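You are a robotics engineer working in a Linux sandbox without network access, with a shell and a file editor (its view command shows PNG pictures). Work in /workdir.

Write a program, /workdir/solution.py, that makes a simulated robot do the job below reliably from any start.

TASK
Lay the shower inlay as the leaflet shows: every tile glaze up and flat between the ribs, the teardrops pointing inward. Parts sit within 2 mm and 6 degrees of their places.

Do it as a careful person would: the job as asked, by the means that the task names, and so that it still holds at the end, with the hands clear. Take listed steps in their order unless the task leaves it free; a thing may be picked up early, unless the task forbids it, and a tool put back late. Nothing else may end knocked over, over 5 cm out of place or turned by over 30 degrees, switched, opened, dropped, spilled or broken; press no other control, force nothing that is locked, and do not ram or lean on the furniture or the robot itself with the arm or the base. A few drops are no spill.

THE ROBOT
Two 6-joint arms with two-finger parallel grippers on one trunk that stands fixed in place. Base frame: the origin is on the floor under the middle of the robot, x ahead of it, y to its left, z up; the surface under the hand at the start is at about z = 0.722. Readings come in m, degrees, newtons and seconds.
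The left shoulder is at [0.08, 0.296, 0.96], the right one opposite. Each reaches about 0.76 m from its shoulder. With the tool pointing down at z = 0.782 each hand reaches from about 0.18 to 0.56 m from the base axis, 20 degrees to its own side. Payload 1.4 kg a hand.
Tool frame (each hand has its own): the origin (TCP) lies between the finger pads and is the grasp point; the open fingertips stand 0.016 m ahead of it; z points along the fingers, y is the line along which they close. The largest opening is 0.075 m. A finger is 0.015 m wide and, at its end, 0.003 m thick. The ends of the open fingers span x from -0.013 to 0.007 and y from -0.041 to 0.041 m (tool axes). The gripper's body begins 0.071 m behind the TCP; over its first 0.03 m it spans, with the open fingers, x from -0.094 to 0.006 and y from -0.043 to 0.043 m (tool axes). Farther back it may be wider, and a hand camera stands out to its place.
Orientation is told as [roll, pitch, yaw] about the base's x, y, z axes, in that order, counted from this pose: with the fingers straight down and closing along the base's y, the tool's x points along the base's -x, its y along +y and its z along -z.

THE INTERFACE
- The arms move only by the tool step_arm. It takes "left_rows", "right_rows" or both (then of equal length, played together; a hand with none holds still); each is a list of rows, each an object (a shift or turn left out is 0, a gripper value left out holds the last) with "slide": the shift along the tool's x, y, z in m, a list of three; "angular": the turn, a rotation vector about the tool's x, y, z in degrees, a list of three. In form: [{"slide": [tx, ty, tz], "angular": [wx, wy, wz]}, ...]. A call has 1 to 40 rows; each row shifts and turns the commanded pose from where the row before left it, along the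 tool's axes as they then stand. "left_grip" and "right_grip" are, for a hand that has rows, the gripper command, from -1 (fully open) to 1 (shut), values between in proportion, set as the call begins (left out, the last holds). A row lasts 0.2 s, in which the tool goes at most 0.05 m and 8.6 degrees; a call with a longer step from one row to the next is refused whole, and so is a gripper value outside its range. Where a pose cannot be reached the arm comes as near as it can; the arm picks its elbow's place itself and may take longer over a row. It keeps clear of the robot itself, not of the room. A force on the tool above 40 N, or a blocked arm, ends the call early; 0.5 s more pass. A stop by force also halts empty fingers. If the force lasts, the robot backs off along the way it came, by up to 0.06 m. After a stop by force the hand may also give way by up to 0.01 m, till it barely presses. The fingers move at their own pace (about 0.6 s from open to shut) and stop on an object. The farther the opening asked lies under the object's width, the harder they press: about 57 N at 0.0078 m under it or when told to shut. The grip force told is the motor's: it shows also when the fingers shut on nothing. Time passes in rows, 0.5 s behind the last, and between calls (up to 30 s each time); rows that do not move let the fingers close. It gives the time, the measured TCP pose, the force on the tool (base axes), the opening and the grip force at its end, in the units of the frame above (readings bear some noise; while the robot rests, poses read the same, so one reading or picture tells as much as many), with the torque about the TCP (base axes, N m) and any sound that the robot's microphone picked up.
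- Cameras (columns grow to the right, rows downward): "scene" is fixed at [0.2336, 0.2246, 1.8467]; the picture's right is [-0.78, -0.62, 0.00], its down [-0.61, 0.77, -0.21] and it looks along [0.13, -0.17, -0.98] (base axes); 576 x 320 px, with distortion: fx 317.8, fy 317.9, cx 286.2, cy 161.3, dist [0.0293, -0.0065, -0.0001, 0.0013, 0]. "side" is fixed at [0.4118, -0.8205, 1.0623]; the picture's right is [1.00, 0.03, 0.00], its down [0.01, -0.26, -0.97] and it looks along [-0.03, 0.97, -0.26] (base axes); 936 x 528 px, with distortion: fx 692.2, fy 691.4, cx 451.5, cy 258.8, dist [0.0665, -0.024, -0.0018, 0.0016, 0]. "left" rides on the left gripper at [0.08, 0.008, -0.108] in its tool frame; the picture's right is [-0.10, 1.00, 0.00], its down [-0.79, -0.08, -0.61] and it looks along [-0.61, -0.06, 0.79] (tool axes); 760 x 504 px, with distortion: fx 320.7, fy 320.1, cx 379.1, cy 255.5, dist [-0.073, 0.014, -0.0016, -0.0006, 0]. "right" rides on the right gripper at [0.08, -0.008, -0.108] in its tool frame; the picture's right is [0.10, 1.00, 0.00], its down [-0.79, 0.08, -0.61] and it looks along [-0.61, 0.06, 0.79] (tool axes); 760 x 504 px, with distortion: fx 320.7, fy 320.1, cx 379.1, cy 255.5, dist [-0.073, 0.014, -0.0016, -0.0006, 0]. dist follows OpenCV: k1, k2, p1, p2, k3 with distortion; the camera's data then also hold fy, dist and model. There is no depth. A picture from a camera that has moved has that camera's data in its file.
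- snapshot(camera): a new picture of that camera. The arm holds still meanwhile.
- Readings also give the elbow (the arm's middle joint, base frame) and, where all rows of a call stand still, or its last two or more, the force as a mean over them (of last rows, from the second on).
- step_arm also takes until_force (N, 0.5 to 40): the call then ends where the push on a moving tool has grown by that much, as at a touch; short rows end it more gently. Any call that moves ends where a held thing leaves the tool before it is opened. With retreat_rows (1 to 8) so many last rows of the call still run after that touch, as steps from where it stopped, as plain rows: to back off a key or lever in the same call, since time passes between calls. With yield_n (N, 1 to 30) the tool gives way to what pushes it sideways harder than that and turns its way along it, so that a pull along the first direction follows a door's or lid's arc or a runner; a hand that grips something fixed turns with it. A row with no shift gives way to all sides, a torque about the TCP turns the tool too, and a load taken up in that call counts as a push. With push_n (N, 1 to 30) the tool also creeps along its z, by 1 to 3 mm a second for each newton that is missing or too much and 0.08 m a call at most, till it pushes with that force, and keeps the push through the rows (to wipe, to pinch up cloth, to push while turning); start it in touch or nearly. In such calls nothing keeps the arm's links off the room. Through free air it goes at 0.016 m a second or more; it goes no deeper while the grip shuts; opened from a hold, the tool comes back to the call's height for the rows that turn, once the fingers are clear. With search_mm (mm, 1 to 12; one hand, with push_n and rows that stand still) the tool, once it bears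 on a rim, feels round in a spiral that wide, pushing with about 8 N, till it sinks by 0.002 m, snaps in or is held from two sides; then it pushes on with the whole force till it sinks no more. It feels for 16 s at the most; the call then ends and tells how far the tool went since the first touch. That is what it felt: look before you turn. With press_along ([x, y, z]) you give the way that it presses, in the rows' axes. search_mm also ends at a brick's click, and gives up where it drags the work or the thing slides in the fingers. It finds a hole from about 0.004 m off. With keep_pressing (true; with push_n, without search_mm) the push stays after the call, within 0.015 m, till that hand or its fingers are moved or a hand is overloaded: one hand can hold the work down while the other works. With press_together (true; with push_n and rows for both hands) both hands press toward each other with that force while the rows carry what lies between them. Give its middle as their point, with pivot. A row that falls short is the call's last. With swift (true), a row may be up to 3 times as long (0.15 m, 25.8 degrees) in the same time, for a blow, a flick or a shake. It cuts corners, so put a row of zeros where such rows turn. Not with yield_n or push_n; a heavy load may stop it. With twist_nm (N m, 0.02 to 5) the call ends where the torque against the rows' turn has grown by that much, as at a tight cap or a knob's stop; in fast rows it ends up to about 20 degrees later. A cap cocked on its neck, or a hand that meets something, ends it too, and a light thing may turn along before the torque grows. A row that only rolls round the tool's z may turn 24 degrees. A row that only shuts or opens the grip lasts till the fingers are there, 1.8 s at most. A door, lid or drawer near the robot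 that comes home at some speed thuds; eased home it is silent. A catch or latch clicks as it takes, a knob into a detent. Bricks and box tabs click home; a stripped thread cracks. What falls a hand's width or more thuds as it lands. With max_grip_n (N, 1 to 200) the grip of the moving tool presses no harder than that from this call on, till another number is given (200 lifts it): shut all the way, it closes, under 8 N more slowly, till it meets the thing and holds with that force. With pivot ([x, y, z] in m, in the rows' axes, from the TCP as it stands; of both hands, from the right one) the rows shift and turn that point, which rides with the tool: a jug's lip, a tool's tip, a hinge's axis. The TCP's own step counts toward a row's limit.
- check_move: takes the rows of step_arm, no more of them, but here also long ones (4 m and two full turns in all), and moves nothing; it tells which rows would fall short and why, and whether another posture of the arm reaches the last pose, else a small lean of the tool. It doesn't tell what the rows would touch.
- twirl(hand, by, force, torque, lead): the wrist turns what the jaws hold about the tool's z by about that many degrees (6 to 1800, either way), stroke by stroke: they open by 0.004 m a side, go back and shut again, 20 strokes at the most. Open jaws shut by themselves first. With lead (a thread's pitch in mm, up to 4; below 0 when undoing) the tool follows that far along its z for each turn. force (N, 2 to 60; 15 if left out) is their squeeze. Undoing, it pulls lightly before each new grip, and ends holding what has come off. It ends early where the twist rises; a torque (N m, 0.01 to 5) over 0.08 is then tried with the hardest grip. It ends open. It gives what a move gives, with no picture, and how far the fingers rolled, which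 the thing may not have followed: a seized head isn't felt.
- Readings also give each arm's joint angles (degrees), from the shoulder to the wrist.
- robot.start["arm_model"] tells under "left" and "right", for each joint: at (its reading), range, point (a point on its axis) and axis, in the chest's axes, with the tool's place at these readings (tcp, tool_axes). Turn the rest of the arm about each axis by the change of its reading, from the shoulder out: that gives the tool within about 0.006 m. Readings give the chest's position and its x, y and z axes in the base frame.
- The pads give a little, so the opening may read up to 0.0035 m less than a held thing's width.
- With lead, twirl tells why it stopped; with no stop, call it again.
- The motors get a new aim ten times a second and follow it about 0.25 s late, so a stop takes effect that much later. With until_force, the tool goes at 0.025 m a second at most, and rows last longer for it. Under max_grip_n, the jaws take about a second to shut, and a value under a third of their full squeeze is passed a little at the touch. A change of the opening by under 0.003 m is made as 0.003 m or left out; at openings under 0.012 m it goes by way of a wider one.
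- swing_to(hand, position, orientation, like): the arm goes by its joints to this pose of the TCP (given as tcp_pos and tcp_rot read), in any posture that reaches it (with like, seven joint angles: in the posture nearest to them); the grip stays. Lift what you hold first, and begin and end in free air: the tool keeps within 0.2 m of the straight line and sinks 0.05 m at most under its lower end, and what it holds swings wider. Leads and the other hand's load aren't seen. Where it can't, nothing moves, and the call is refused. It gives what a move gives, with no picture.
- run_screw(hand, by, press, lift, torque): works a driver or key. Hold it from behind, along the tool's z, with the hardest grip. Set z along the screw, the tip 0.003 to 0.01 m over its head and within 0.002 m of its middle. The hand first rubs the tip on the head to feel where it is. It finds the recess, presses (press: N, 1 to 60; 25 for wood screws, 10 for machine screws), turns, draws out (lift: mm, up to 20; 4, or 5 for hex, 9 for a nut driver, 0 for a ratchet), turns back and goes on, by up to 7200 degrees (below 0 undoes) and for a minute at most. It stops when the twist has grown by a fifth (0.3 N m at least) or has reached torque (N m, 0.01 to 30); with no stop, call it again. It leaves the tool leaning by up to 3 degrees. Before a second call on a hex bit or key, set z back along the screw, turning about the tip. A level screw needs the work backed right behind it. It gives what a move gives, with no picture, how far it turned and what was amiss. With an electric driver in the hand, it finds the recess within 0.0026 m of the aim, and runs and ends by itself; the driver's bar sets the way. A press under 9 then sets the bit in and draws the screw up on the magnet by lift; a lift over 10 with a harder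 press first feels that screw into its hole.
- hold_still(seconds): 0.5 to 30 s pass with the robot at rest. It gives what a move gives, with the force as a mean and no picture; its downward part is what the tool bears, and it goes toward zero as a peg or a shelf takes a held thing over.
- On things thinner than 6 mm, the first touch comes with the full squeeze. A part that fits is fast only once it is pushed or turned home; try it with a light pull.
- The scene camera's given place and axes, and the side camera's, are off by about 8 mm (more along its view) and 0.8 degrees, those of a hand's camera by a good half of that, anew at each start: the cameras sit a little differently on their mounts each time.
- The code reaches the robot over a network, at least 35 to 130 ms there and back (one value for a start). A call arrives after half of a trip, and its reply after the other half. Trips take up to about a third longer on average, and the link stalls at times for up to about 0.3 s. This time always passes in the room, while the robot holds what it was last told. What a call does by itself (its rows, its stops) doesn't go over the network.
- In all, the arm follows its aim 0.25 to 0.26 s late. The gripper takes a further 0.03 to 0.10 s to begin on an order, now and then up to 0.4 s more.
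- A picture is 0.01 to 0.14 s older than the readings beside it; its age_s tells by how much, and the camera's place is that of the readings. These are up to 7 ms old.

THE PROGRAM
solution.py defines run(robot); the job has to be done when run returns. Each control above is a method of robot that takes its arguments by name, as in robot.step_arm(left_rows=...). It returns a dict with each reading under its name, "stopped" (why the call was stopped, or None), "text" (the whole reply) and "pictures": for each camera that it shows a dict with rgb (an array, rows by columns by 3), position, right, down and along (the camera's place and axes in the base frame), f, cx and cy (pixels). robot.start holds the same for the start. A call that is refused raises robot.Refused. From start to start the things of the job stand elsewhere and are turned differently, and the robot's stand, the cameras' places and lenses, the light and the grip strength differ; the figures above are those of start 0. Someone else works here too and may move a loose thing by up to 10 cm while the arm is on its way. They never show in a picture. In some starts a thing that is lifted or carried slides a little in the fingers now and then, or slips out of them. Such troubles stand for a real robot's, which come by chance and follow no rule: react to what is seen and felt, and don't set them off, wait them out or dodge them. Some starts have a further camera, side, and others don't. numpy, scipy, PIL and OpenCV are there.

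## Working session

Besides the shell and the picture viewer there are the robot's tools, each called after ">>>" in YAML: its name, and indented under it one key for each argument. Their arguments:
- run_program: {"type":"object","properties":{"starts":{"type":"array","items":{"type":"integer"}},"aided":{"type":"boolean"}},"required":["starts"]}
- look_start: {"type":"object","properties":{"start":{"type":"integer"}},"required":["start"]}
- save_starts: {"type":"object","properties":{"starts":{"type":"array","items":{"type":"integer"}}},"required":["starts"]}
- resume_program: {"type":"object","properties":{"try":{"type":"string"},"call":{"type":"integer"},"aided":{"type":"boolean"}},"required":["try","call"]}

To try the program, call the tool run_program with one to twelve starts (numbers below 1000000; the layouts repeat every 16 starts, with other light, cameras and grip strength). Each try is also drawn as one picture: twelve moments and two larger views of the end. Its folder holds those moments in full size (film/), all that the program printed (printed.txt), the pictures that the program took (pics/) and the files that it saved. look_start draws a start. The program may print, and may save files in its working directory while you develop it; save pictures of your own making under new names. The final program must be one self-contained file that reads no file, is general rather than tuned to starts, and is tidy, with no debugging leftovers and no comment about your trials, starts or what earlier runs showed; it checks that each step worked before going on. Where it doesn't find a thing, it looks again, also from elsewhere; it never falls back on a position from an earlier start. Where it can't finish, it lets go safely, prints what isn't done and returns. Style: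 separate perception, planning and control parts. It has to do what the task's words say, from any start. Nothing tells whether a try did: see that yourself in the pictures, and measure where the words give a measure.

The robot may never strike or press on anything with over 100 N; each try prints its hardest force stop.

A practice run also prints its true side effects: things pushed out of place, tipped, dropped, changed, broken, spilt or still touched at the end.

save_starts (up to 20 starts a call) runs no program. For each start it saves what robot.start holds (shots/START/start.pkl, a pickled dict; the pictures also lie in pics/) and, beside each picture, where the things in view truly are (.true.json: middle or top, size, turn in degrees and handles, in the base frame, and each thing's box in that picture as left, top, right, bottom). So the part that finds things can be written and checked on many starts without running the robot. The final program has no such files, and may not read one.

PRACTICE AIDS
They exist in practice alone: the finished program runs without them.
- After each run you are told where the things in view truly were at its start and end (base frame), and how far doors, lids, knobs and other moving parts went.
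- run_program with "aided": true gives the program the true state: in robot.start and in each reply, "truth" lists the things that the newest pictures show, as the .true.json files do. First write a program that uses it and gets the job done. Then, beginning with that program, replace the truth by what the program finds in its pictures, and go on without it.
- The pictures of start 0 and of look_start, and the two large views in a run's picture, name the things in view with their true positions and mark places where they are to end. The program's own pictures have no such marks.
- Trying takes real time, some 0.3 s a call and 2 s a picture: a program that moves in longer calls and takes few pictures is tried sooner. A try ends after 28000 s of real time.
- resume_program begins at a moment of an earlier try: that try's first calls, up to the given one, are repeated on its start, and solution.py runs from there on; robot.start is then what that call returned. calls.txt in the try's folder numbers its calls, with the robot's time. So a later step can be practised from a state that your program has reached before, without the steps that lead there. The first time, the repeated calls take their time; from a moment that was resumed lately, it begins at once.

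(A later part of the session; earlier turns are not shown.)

View /workdir/tmp/v.png

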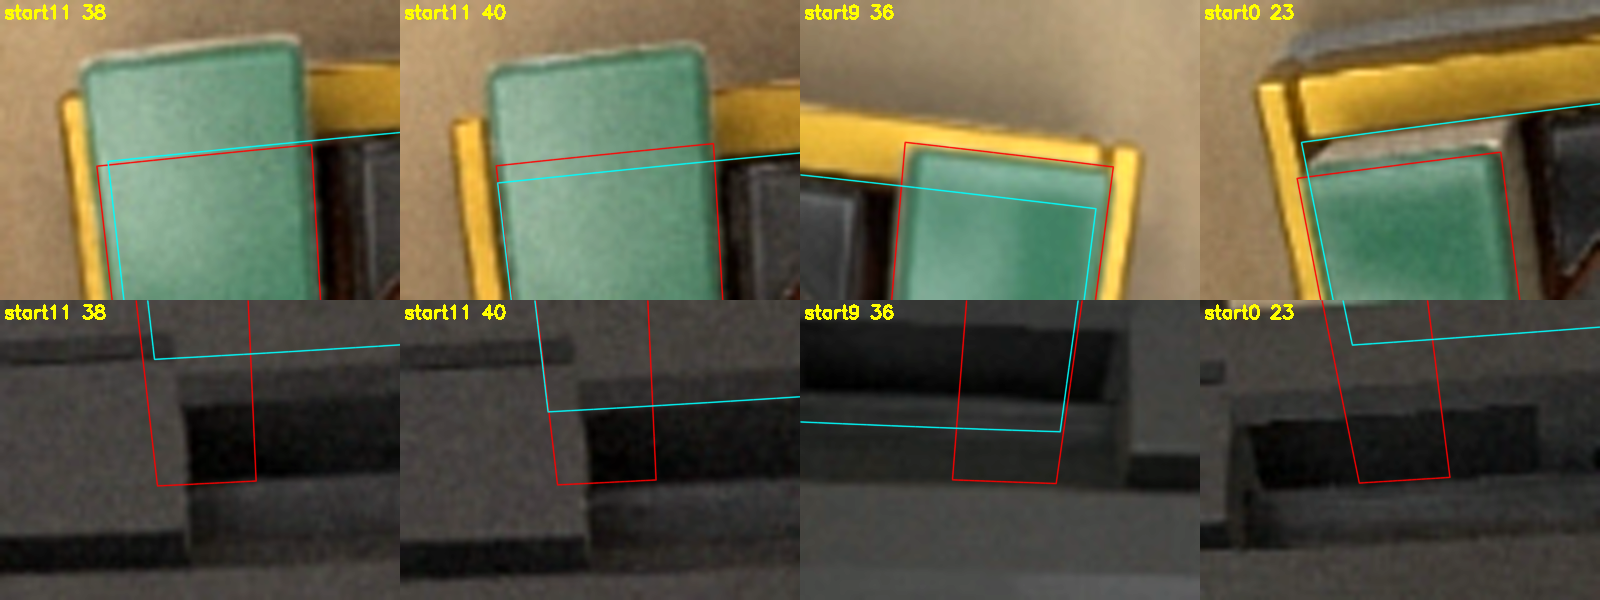

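```bash
cd /workdir && python show.py 017_start11 28,29,30,33,34,72,73,75 c; grep -n "^  #2[5-8] " runs/017_start11/log.txt | cut -c1-170
```

```text
54:  #25 l sure10 s0 d[-0.12 -0.11  0.08 -0.83 -0.67  0.15] z47.2 e33 loose 19 missing {'green'}
55:  #26 r sure11 s4 d[-0.   -0.36 -0.19  0.77 -2.45  0.59] z140.5 e30 loose 19 missing {'green'}
56:  #27 r sure10 s1 d[ 0.1  -0.04  0.02  0.99  1.    0.05] z144.4 e35 loose 19 missing {'green'}
57:  #28 l sure11 s1 d[ 0.03  0.11  0.   -0.35 -0.85  0.06] z156.2 e37 loose 20 missing 
```

View /workdir/tmp/v.png

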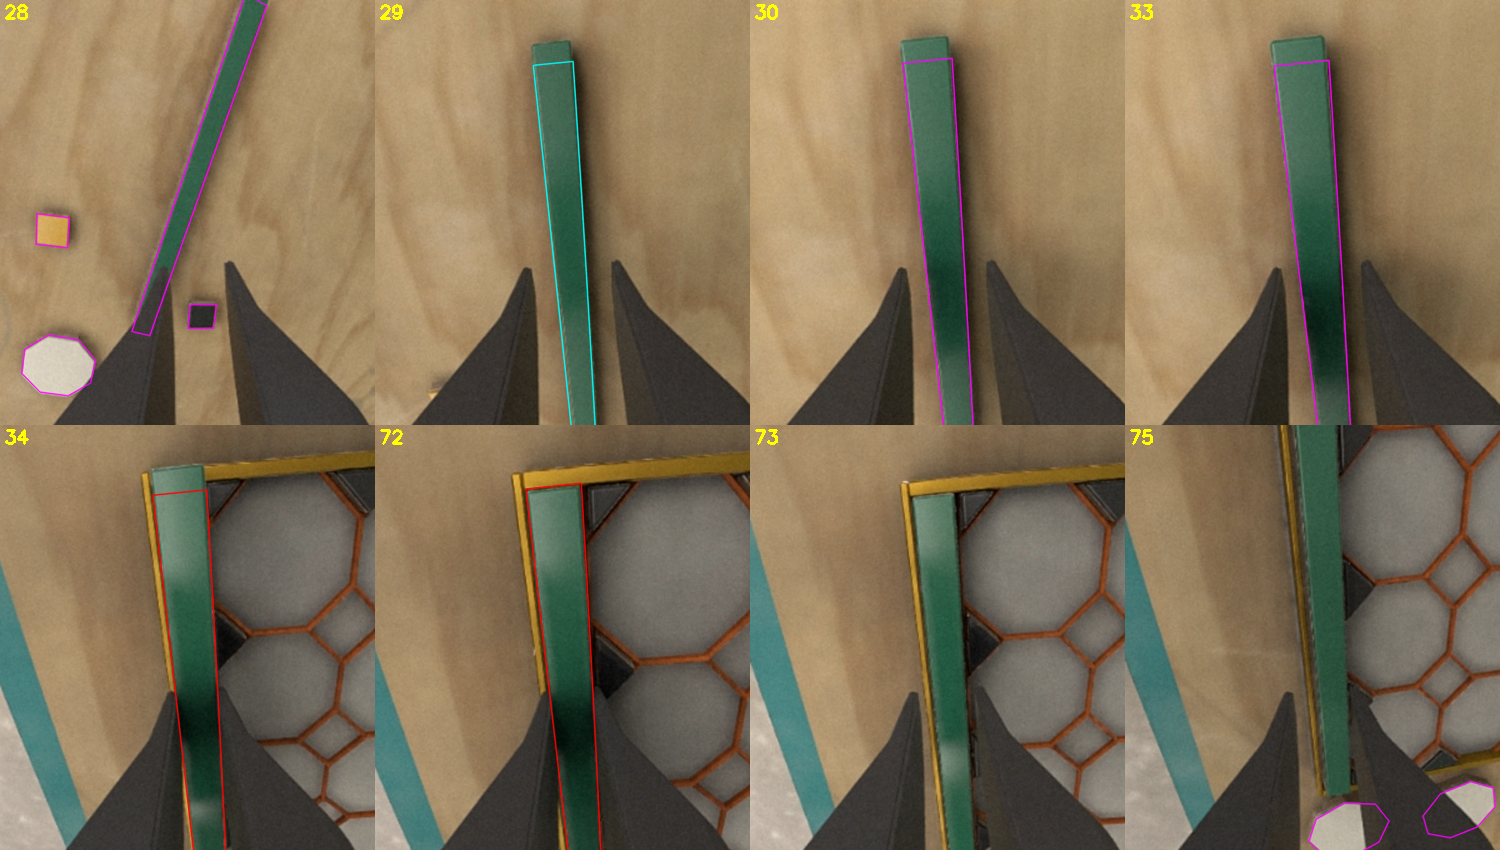

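```bash
cd /workdir && for s in 0 1 3 6 9 11; do echo == $s; grep -B3 "TROUBLE the tile is not" runs/017_start$s/log.txt | awk '/PLAN/{k=$2" "$3} /^  #/{l=$1" "$3; z=$0; sub(/.*\] z/,"z",z)} /TROUBLE/{print k,l,substr(z,1,45); k=""}' | head -14; done; python show.py 017_start3 76,77,86,95,97,107,109,120 c
```

```text
== 0
 #188 sure11 z4.1 e64
 #229 sure11 z3.7 e38
take white #231 sure11 z13.9 e36
== 1
take white #135 sure11 z16.8 e101
drag black #264 sure11 z73.1 e38 loose 3 missing 
drag black #286 sure11 z74.4 e33 loose 2 missing {'black'}
== 3
take white #77 sure11 z15.6 e124
 #88 sure11 z3.9 e125
take white #98 sure11 z17.1 e124
take white #100 sure11 z16.1 e121
take white #113 sure11 z16.1 e125
 #116 sure11 z3.7 e132
 #128 sure11 z4.3 e128
 #131 sure11 z5.5 e131
take white #133 sure11 z16.0 e131
 #136 sure11 z5.8 e137
 #149 sure11 z4.4 e128
 #212 sure10 z4.2 e79
== 6
take green #33 sure11 z51.6 e43 loose 18 missing {'green'}
 #149 sure11 z4.8 e59
take white #164 sure11 z16.6 e51
take white #166 sure11 z17.2 e51
 #906 sure11 z5.4 e36
 #1001 sure11 z2.4 e32
take black #1066 sure11 z12.7 e28
take black #1073 sure11 z46.0 e41 loose 3 missing {'black', 'white'}
== 9
== 11
take green #19 sure11 z55.3 e21 loose 20 missing 
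take green #82 sure11 z51.4 e25 loose 19 missing 
```

```bash
cd /workdir && python show.py 017_start3 76,77,88,98,116,128,136,212 c
```

```text
(no output)
```

View /workdir/tmp/v.png

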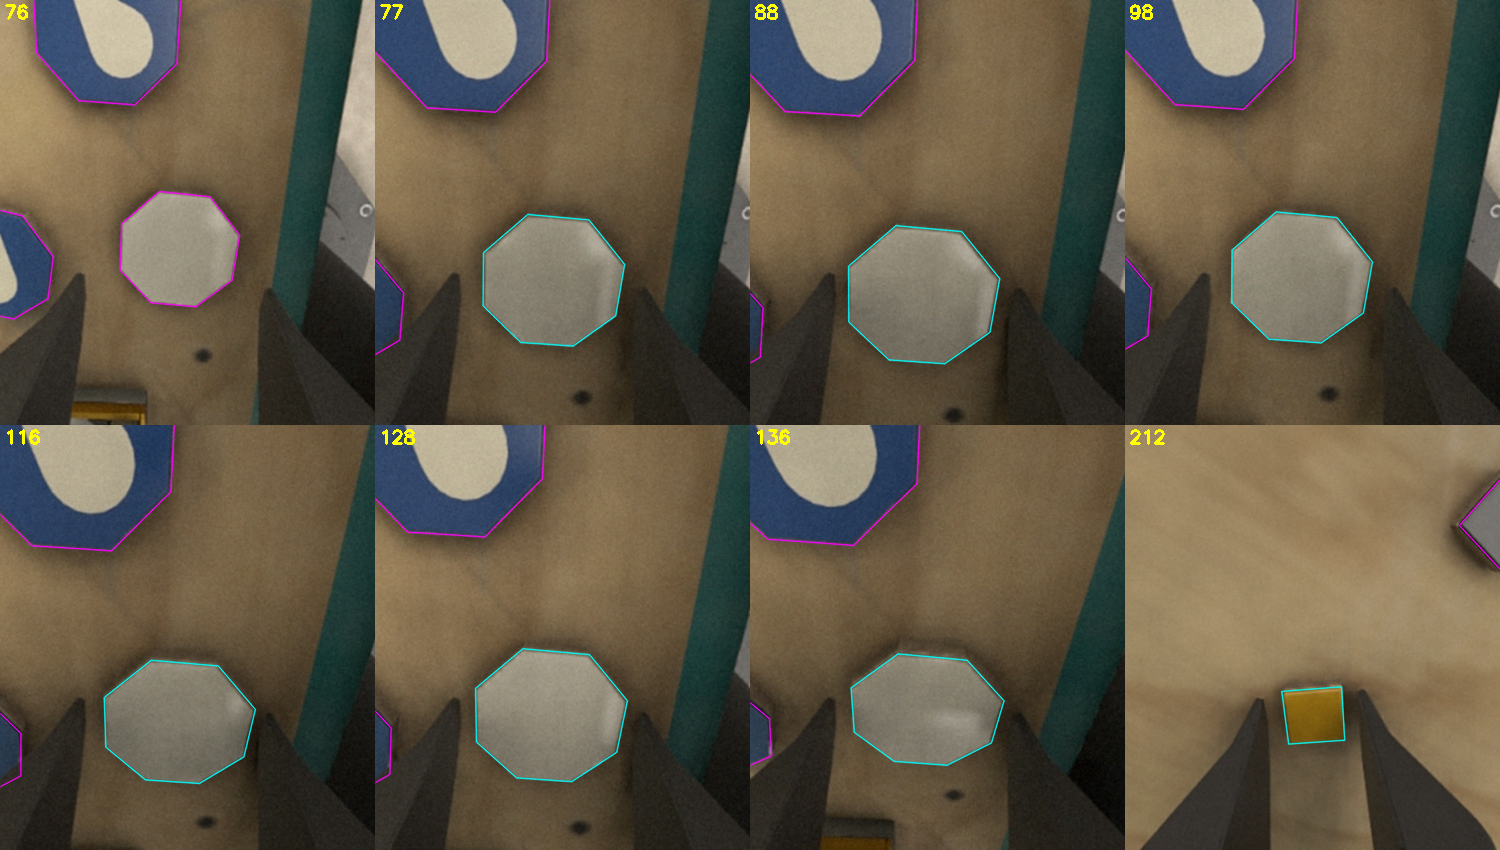

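```bash
cd /workdir && ls && wc -l src/*.py && cat src/00_head.py src/10_geometry.py src/20_models.py
```

```text
base.py
build.py
core.py
dev_a.py
dev_b.py
dev_c.py
dev_common.py
dev_d.py
dev_e.py
dev_survey.py
ed.py
ends.py
fitlib.py
geo.py
kin.py
pics
runs
shots
show.py
solution.py
src
src_012
start0
t1.py
t10.py
t11.py
t2.py
t3.py
t3b.py
t4.py
t5.py
t6.py
t7.py
t8.py
t9.py
tmp
u1.py
u10.py
u2.py
u3.py
u4.py
u5.py
u6.py
u7.py
u8.py
u9.py
v1.py
v2.py
v3.py
v4.py
w1.py
w2.py
w3.py
w4.py
w5.py
w6.py
w7.py
w8.py
w9.py
x1.py
y1.py
y2.py
y3.py
y4.py
y5.py
z1.py
z2.py
z3.py
    62 src/00_head.py
   106 src/10_geometry.py
   156 src/20_models.py
   308 src/30_vision.py
   231 src/40_detect.py
    49 src/42_strays.py
   230 src/45_world.py
   167 src/50_kinematics.py
    99 src/60_paths.py
   398 src/65_plans.py
   102 src/70_hand.py
   141 src/80_skills.py
   131 src/90_job.py
  2180 total
"""Lay the shower inlay: two strips, twelve octagons and six dots into a ribbed tray.

Perception fits solid models of the fingers, the tray and the tiles to the edges in the
hand cameras' pictures. Planning picks the arm, the grasp and the way. Control steers the
fingertips by what the camera sees, and the job checks every step in a new picture.

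Lengths are in metres and angles in radians. A hand's frame has its origin between the
fingertips, x away from its camera, y along the closing line and z up along the fingers.
"""
import itertools
from collections import Counter

import cv2
import numpy as np
from scipy.optimize import linear_sum_assignment
from scipy.spatial import ConvexHull
from scipy.spatial.transform import Rotation

MM = 1e-3
DEG = np.pi / 180

TABLE = 0.722
BOARD = 12.4 * MM
FLOOR = TABLE + BOARD
PITCH = 57 * MM
RIDGE = 4.15 * MM
RIM = 9.45 * MM
INNER = np.array([101.8, 113.2]) * MM
OUTER = np.array([105.8, 117.6]) * MM
CHANNEL = 94.1 * MM

SIZES = {
    "octagon": np.array([54.0, 54.0, 10.0]) * MM,
    "dot": np.array([20.8, 20.8, 10.0]) * MM,
    "strip": np.array([225.0, 14.2, 16.0]) * MM,
}
SHAPES = {"green": "strip", "red": "octagon", "white": "octagon", "blue": "octagon",
          "black": "dot", "yellow": "dot"}
# How far down a tile's side its glaze stands out from the body.
GLAZE_BAND = {"green": 1.7 * MM, "red": 1.55 * MM, "white": 0.2 * MM, "blue": 1.7 * MM,
              "black": 1.9 * MM, "yellow": 0.6 * MM}
SYMMETRY = {"octagon": 8, "dot": 4, "strip": 2}
COLOURS = {
    "wood": (165, 140, 100), "board": (150, 145, 135), "rib": (165, 80, 40),
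    "brass": (140, 110, 30), "biscuit": (125, 105, 88), "border": (45, 45, 45),
    "bare": (190, 168, 148), "band": (60, 105, 80),
    "green": (60, 110, 80), "red": (170, 62, 48), "white": (205, 200, 185),
    "blue": (42, 72, 125), "black": (45, 43, 40), "yellow": (205, 160, 45),
}
MATERIALS = list(COLOURS)

# The outline of one finger as the hand's camera sees it, with the pad at y = 0.
FINGER = np.array([[49.45, 1.76, 45.7], [13.14, -0.34, 5.1], [0.28, 0.19, 0.0],
                   [-1.21, 2.65, 0.7], [-1.37, 7.55, 28.85], [-1.52, 22.82, 65.6],
                   [-3.37, 24.27, 74.1]]) * MM
WIDEST = 75 * MM


class Trouble(Exception):
    """A step did not work; the job looks again and tries anew."""


# ======================================================================================
# Geometry
# ======================================================================================

def pose(rotation=np.eye(3), position=(0, 0, 0)):
    rotation, position = np.asarray(rotation), np.asarray(position)
    frame = np.zeros(np.broadcast_shapes(rotation.shape[:-2], position.shape[:-1]) + (4, 4))
    frame[..., :3, :3], frame[..., :3, 3], frame[..., 3, 3] = rotation, position, 1
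    return frame


def shift(x=0.0, y=0.0, z=0.0):
    return pose(position=(x, y, z))


def invert(frame):
    return np.linalg.inv(frame)


def apply(frame, points):
    return np.asarray(points) @ frame[:3, :3].T + frame[:3, 3]


def attitude(yaw, lean=0.0, roll=0.0):
    """Lean swings the fingertips away from the camera, roll swings them sideways."""
    angles = np.stack(np.broadcast_arrays(yaw, roll, np.negative(lean)), -1)
    turns = Rotation.from_euler("ZXY", angles.reshape(-1, 3)).as_matrix()
    return turns.reshape(angles.shape + (3,))


def angles_of(frame):
    yaw, roll, pitch = Rotation.from_matrix(frame[:3, :3]).as_euler("ZXY")
    return np.array([yaw, -pitch, roll])


def flat(x, y, z, yaw):
    return pose(attitude(yaw), (x, y, z))


def tilt_of(frame):
    return np.arccos(np.clip(frame[2, 2], -1, 1))


def wrap(angle, period=2 * np.pi):
    return (angle + period / 2) % period - period / 2


def displace(frame, twist):
    """Turn a frame about its own origin and shift it, both in the outer axes."""
    turn = Rotation.from_rotvec(twist[:3]).as_matrix()
    return pose(turn @ frame[:3, :3], frame[:3, 3] + twist[3:6])


def twist_between(start, end):
    turn = Rotation.from_matrix(end[:3, :3] @ start[:3, :3].T).as_rotvec()
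    return np.r_[turn, end[:3, 3] - start[:3, 3]]


def norm(vectors):
    return np.linalg.norm(vectors, axis=-1)


def unit(vectors):
    return vectors / np.maximum(norm(vectors), 1e-12)[..., None]


def rectangle(x0, x1, y0, y1):
    return np.array([[x0, y0], [x1, y0], [x1, y1], [x0, y1]])


def octagon(flats):
    angle = (np.arange(8) + 0.5) * 45 * DEG
    return np.c_[np.cos(angle), np.sin(angle)] * flats / 2 / np.cos(22.5 * DEG)


def prism(polygon, bottom, top):
    return np.array([[x, y, z] for z in (bottom, top) for x, y in polygon])


def carry_outline(frame, outline):
    return outline @ frame[:2, :2].T + frame[:2, 3]


def outward_normals(outline):
    normals = unit(np.roll(outline, -1, axis=0) - outline) @ [[0, -1], [1, 0]]
    return normals * np.sign(normals[0] @ (outline[0] - outline.mean(0)))


def gap_between(one, other):
    """How far apart two outlines are, roughly; below zero they overlap."""
    gaps = []
    for first, second in ((one, other), (other, one)):
        normals = outward_normals(first)
        gaps.append(((second @ normals.T).min(0) - (first * normals).sum(1)).max())
    return max(gaps)


def raised(where, height):
    return shift(z=height) @ where


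def about(point, change):
    """The change of pose, made about this point instead of the origin."""
    return shift(*point) @ change @ shift(*np.negative(point))


# ======================================================================================
# Perception: models of the things
# ======================================================================================

class Solid:
    """A convex piece of one material."""

    def __init__(self, corners, material, tracked=True):
        self.corners = np.asarray(corners, float)
        self.material = MATERIALS.index(material)
        hull = ConvexHull(self.corners)
        alike = np.abs(hull.equations[:, None] - hull.equations).max(-1) < 1e-6
        first, face = np.unique(alike.argmax(1), return_inverse=True)
        self.planes = hull.equations[first]
        self.edges = [(*self.corners[np.delete(triangle, k)],
                       self.planes[face[i], :3], self.planes[face[j], :3])
                      for i, triangle in enumerate(hull.simplices)
                      for k, j in enumerate(hull.neighbors[i]) if tracked and face[i] < face[j]]


class Model:
    """Solids in one frame, with points spread along their edges."""

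    SPACING = 1.25 * MM

    def __init__(self, solids):
        self.solids = solids
        rows = []
        for index, solid in enumerate(solids):
            for start, end, left, right in solid.edges:
                length = norm(end - start)
                count = int(length / self.SPACING)
                for k in range(count if length > 3 * MM else 0):
                    part = (k + 0.5) / count
                    rows.append([*(start + part * (end - start)), *(end - start) / length,
                                 *left, *right, min(part, 1 - part) * length,
                                 k - count // 2, index])
        rows = np.array(rows)
        self.points, self.tangents, self.left, self.right = np.split(rows[:, :12], 4, axis=1)
        self.to_corner = rows[:, 12]
        self.rank, self.solid = rows[:, 13:].astype(int).T


def tile_outline(shape, inset=0.0):
    x, y, _ = SIZES[shape] / 2 - inset
    return octagon(2 * x) if shape == "octagon" else rectangle(-x, x, -y, y)


def side_points(shape, count, inset=0.0):
    """So many points along each side of a tile's outline, side by side."""
    corners = tile_outline(shape, inset)
    part = (np.arange(count)[:, None] + 0.5) / count
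    return corners[:, None] + part * (np.roll(corners, 1, axis=0) - corners)[:, None]


def tile_model(kind):
    """The origin is the middle of the underside; a teardrop points along x."""
    shape = SHAPES[kind]
    top = SIZES[shape][2]
    seam = top - GLAZE_BAND[kind]
    return Model([Solid(prism(tile_outline(shape), 0, seam), "biscuit", False),
                  Solid(prism(tile_outline(shape, 0.35 * MM), seam, top), kind)])


def fallen_strip_model():
    """A strip that lies on its side, with its glaze toward y."""
    length, height, width = SIZES["strip"]
    seam = width / 2 - GLAZE_BAND["green"]
    return Model([Solid(prism(rectangle(-length / 2, length / 2, *span), 0, height), material)
                  for span, material in (((-width / 2, seam), "bare"), ((seam, width / 2), "band"))])


def rib(start, end):
    along = unit(np.subtract(end, start))
    side = np.array([-along[1], along[0]]) * 0.885 * MM
    section = [(-1, 0), (1, 0), (-1, 2.6 * MM), (1, 2.6 * MM), (0, RIDGE)]
    return Solid([[*(point + k * side), z] for point in (start, end) for k, z in section], "rib")


def tray_border():
    """The outlines of the rim's four bars and of the fixed triangles along it."""
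    (u, v), (wide, long), leg = INNER, OUTER, 12.8 * MM
    bars, triangles = [], []
    for s in (-1, 1):
        bars += [rectangle(s * u, s * wide, -long, long), rectangle(-u, u, s * v, s * long)]
        a, b = s * (np.array([1.5, 2]) * PITCH - 1.5 * MM)
        triangles += [[(a, y - leg), (a, y + leg), (a - s * leg, y)] for y in (-PITCH, 0, PITCH)]
        triangles += [[(x - leg, b), (x + leg, b), (x, b - s * leg)] for x in (-PITCH / 2, PITCH / 2)]
        triangles += [[(a, t * b), (a, t * (b - s * leg)), (a - s * leg, t * b)] for t in (-1, 1)]
    return bars, list(np.array(triangles))


def tray_model():
    """The origin is the middle of the pockets' floor; y runs along the long side."""
    solids, seen = [], set()
    cell = octagon(PITCH)
    for i, j, k in itertools.product((-1, 0, 1), (-1.5, -0.5, 0.5, 1.5), range(8)):
        start, end = cell[[k - 1, k]] + np.array([i, j]) * PITCH
        u, v = np.round((start + end) / 2 / PITCH, 2)
        if (u, v) not in seen and abs(u) < 1.5 and abs(v) < 2:
            seen.add((u, v))
            solids.append(rib(start, end))
    solids += [rib(np.array([u, -2]) * PITCH, np.array([u, 2]) * PITCH) for u in (-1.5, 1.5)]
    for bar in BARS:
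        crest = np.clip(bar, -INNER - [2 * MM, 1], INNER + [2 * MM, 1])
        solids.append(Solid(prism(crest, 0.6 * MM, RIM), "brass"))
        if (crest != bar).any():
            solids.append(Solid(prism(crest + np.sign(bar) * [2 * MM, 0], 0, RIM), "brass", False))
    solids += [Solid(prism(triangle, 0, RIM), "border", False) for triangle in TRIANGLES]
    return Model(solids + [Solid(prism(TRAY_OUTLINE, -BOARD, 0), "board", False)])


BARS, TRIANGLES = tray_border()
TRAY_OUTLINE = rectangle(-1, 1, -1, 1) * OUTER
TILE_MODELS = {kind: tile_model(kind) for kind in SHAPES}
FALLEN_STRIP = fallen_strip_model()
TRAY_MODEL = tray_model()


class Body:
    """A model at a pose. The spread (turn, shift) says how far a fit may move it."""

    def __init__(self, model, where, spread=None):
        self.model, self.pose, self.spread = model, where, spread
        self.in_hand = False
        self.score, self.seen = 0.0, 0


class Tile(Body):
    def __init__(self, kind, where, spread=None, fallen=False):
        super().__init__(FALLEN_STRIP if fallen else TILE_MODELS[kind], where, spread)
        self.kind, self.shape, self.fallen = kind, SHAPES[kind], fallen
        self.length, self.width, self.height = SIZES[self.shape][[0, 2, 1] if fallen else [0, 1, 2]]
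        self.range = np.inf

    def twin(self, where=None, spread=None):
        return Tile(self.kind, self.pose if where is None else where, spread, self.fallen)

    def on_table(self):
        return self.pose[2, 3] < TABLE + 0.8 * MM

    def top(self):
        return apply(self.pose, prism(tile_outline(self.shape), 0, self.height))[:, 2].max()

    def middle(self):
        return apply(self.pose, (0, 0, self.height / 2))

    def footprint(self):
        return carry_outline(self.pose, tile_outline(self.shape))


def spread(tilt, yaw, across, height):
    """Standard deviations, given in degrees and millimetres."""
    return np.array([tilt * DEG, tilt * DEG, yaw * DEG, across * MM, across * MM, height * MM])
```

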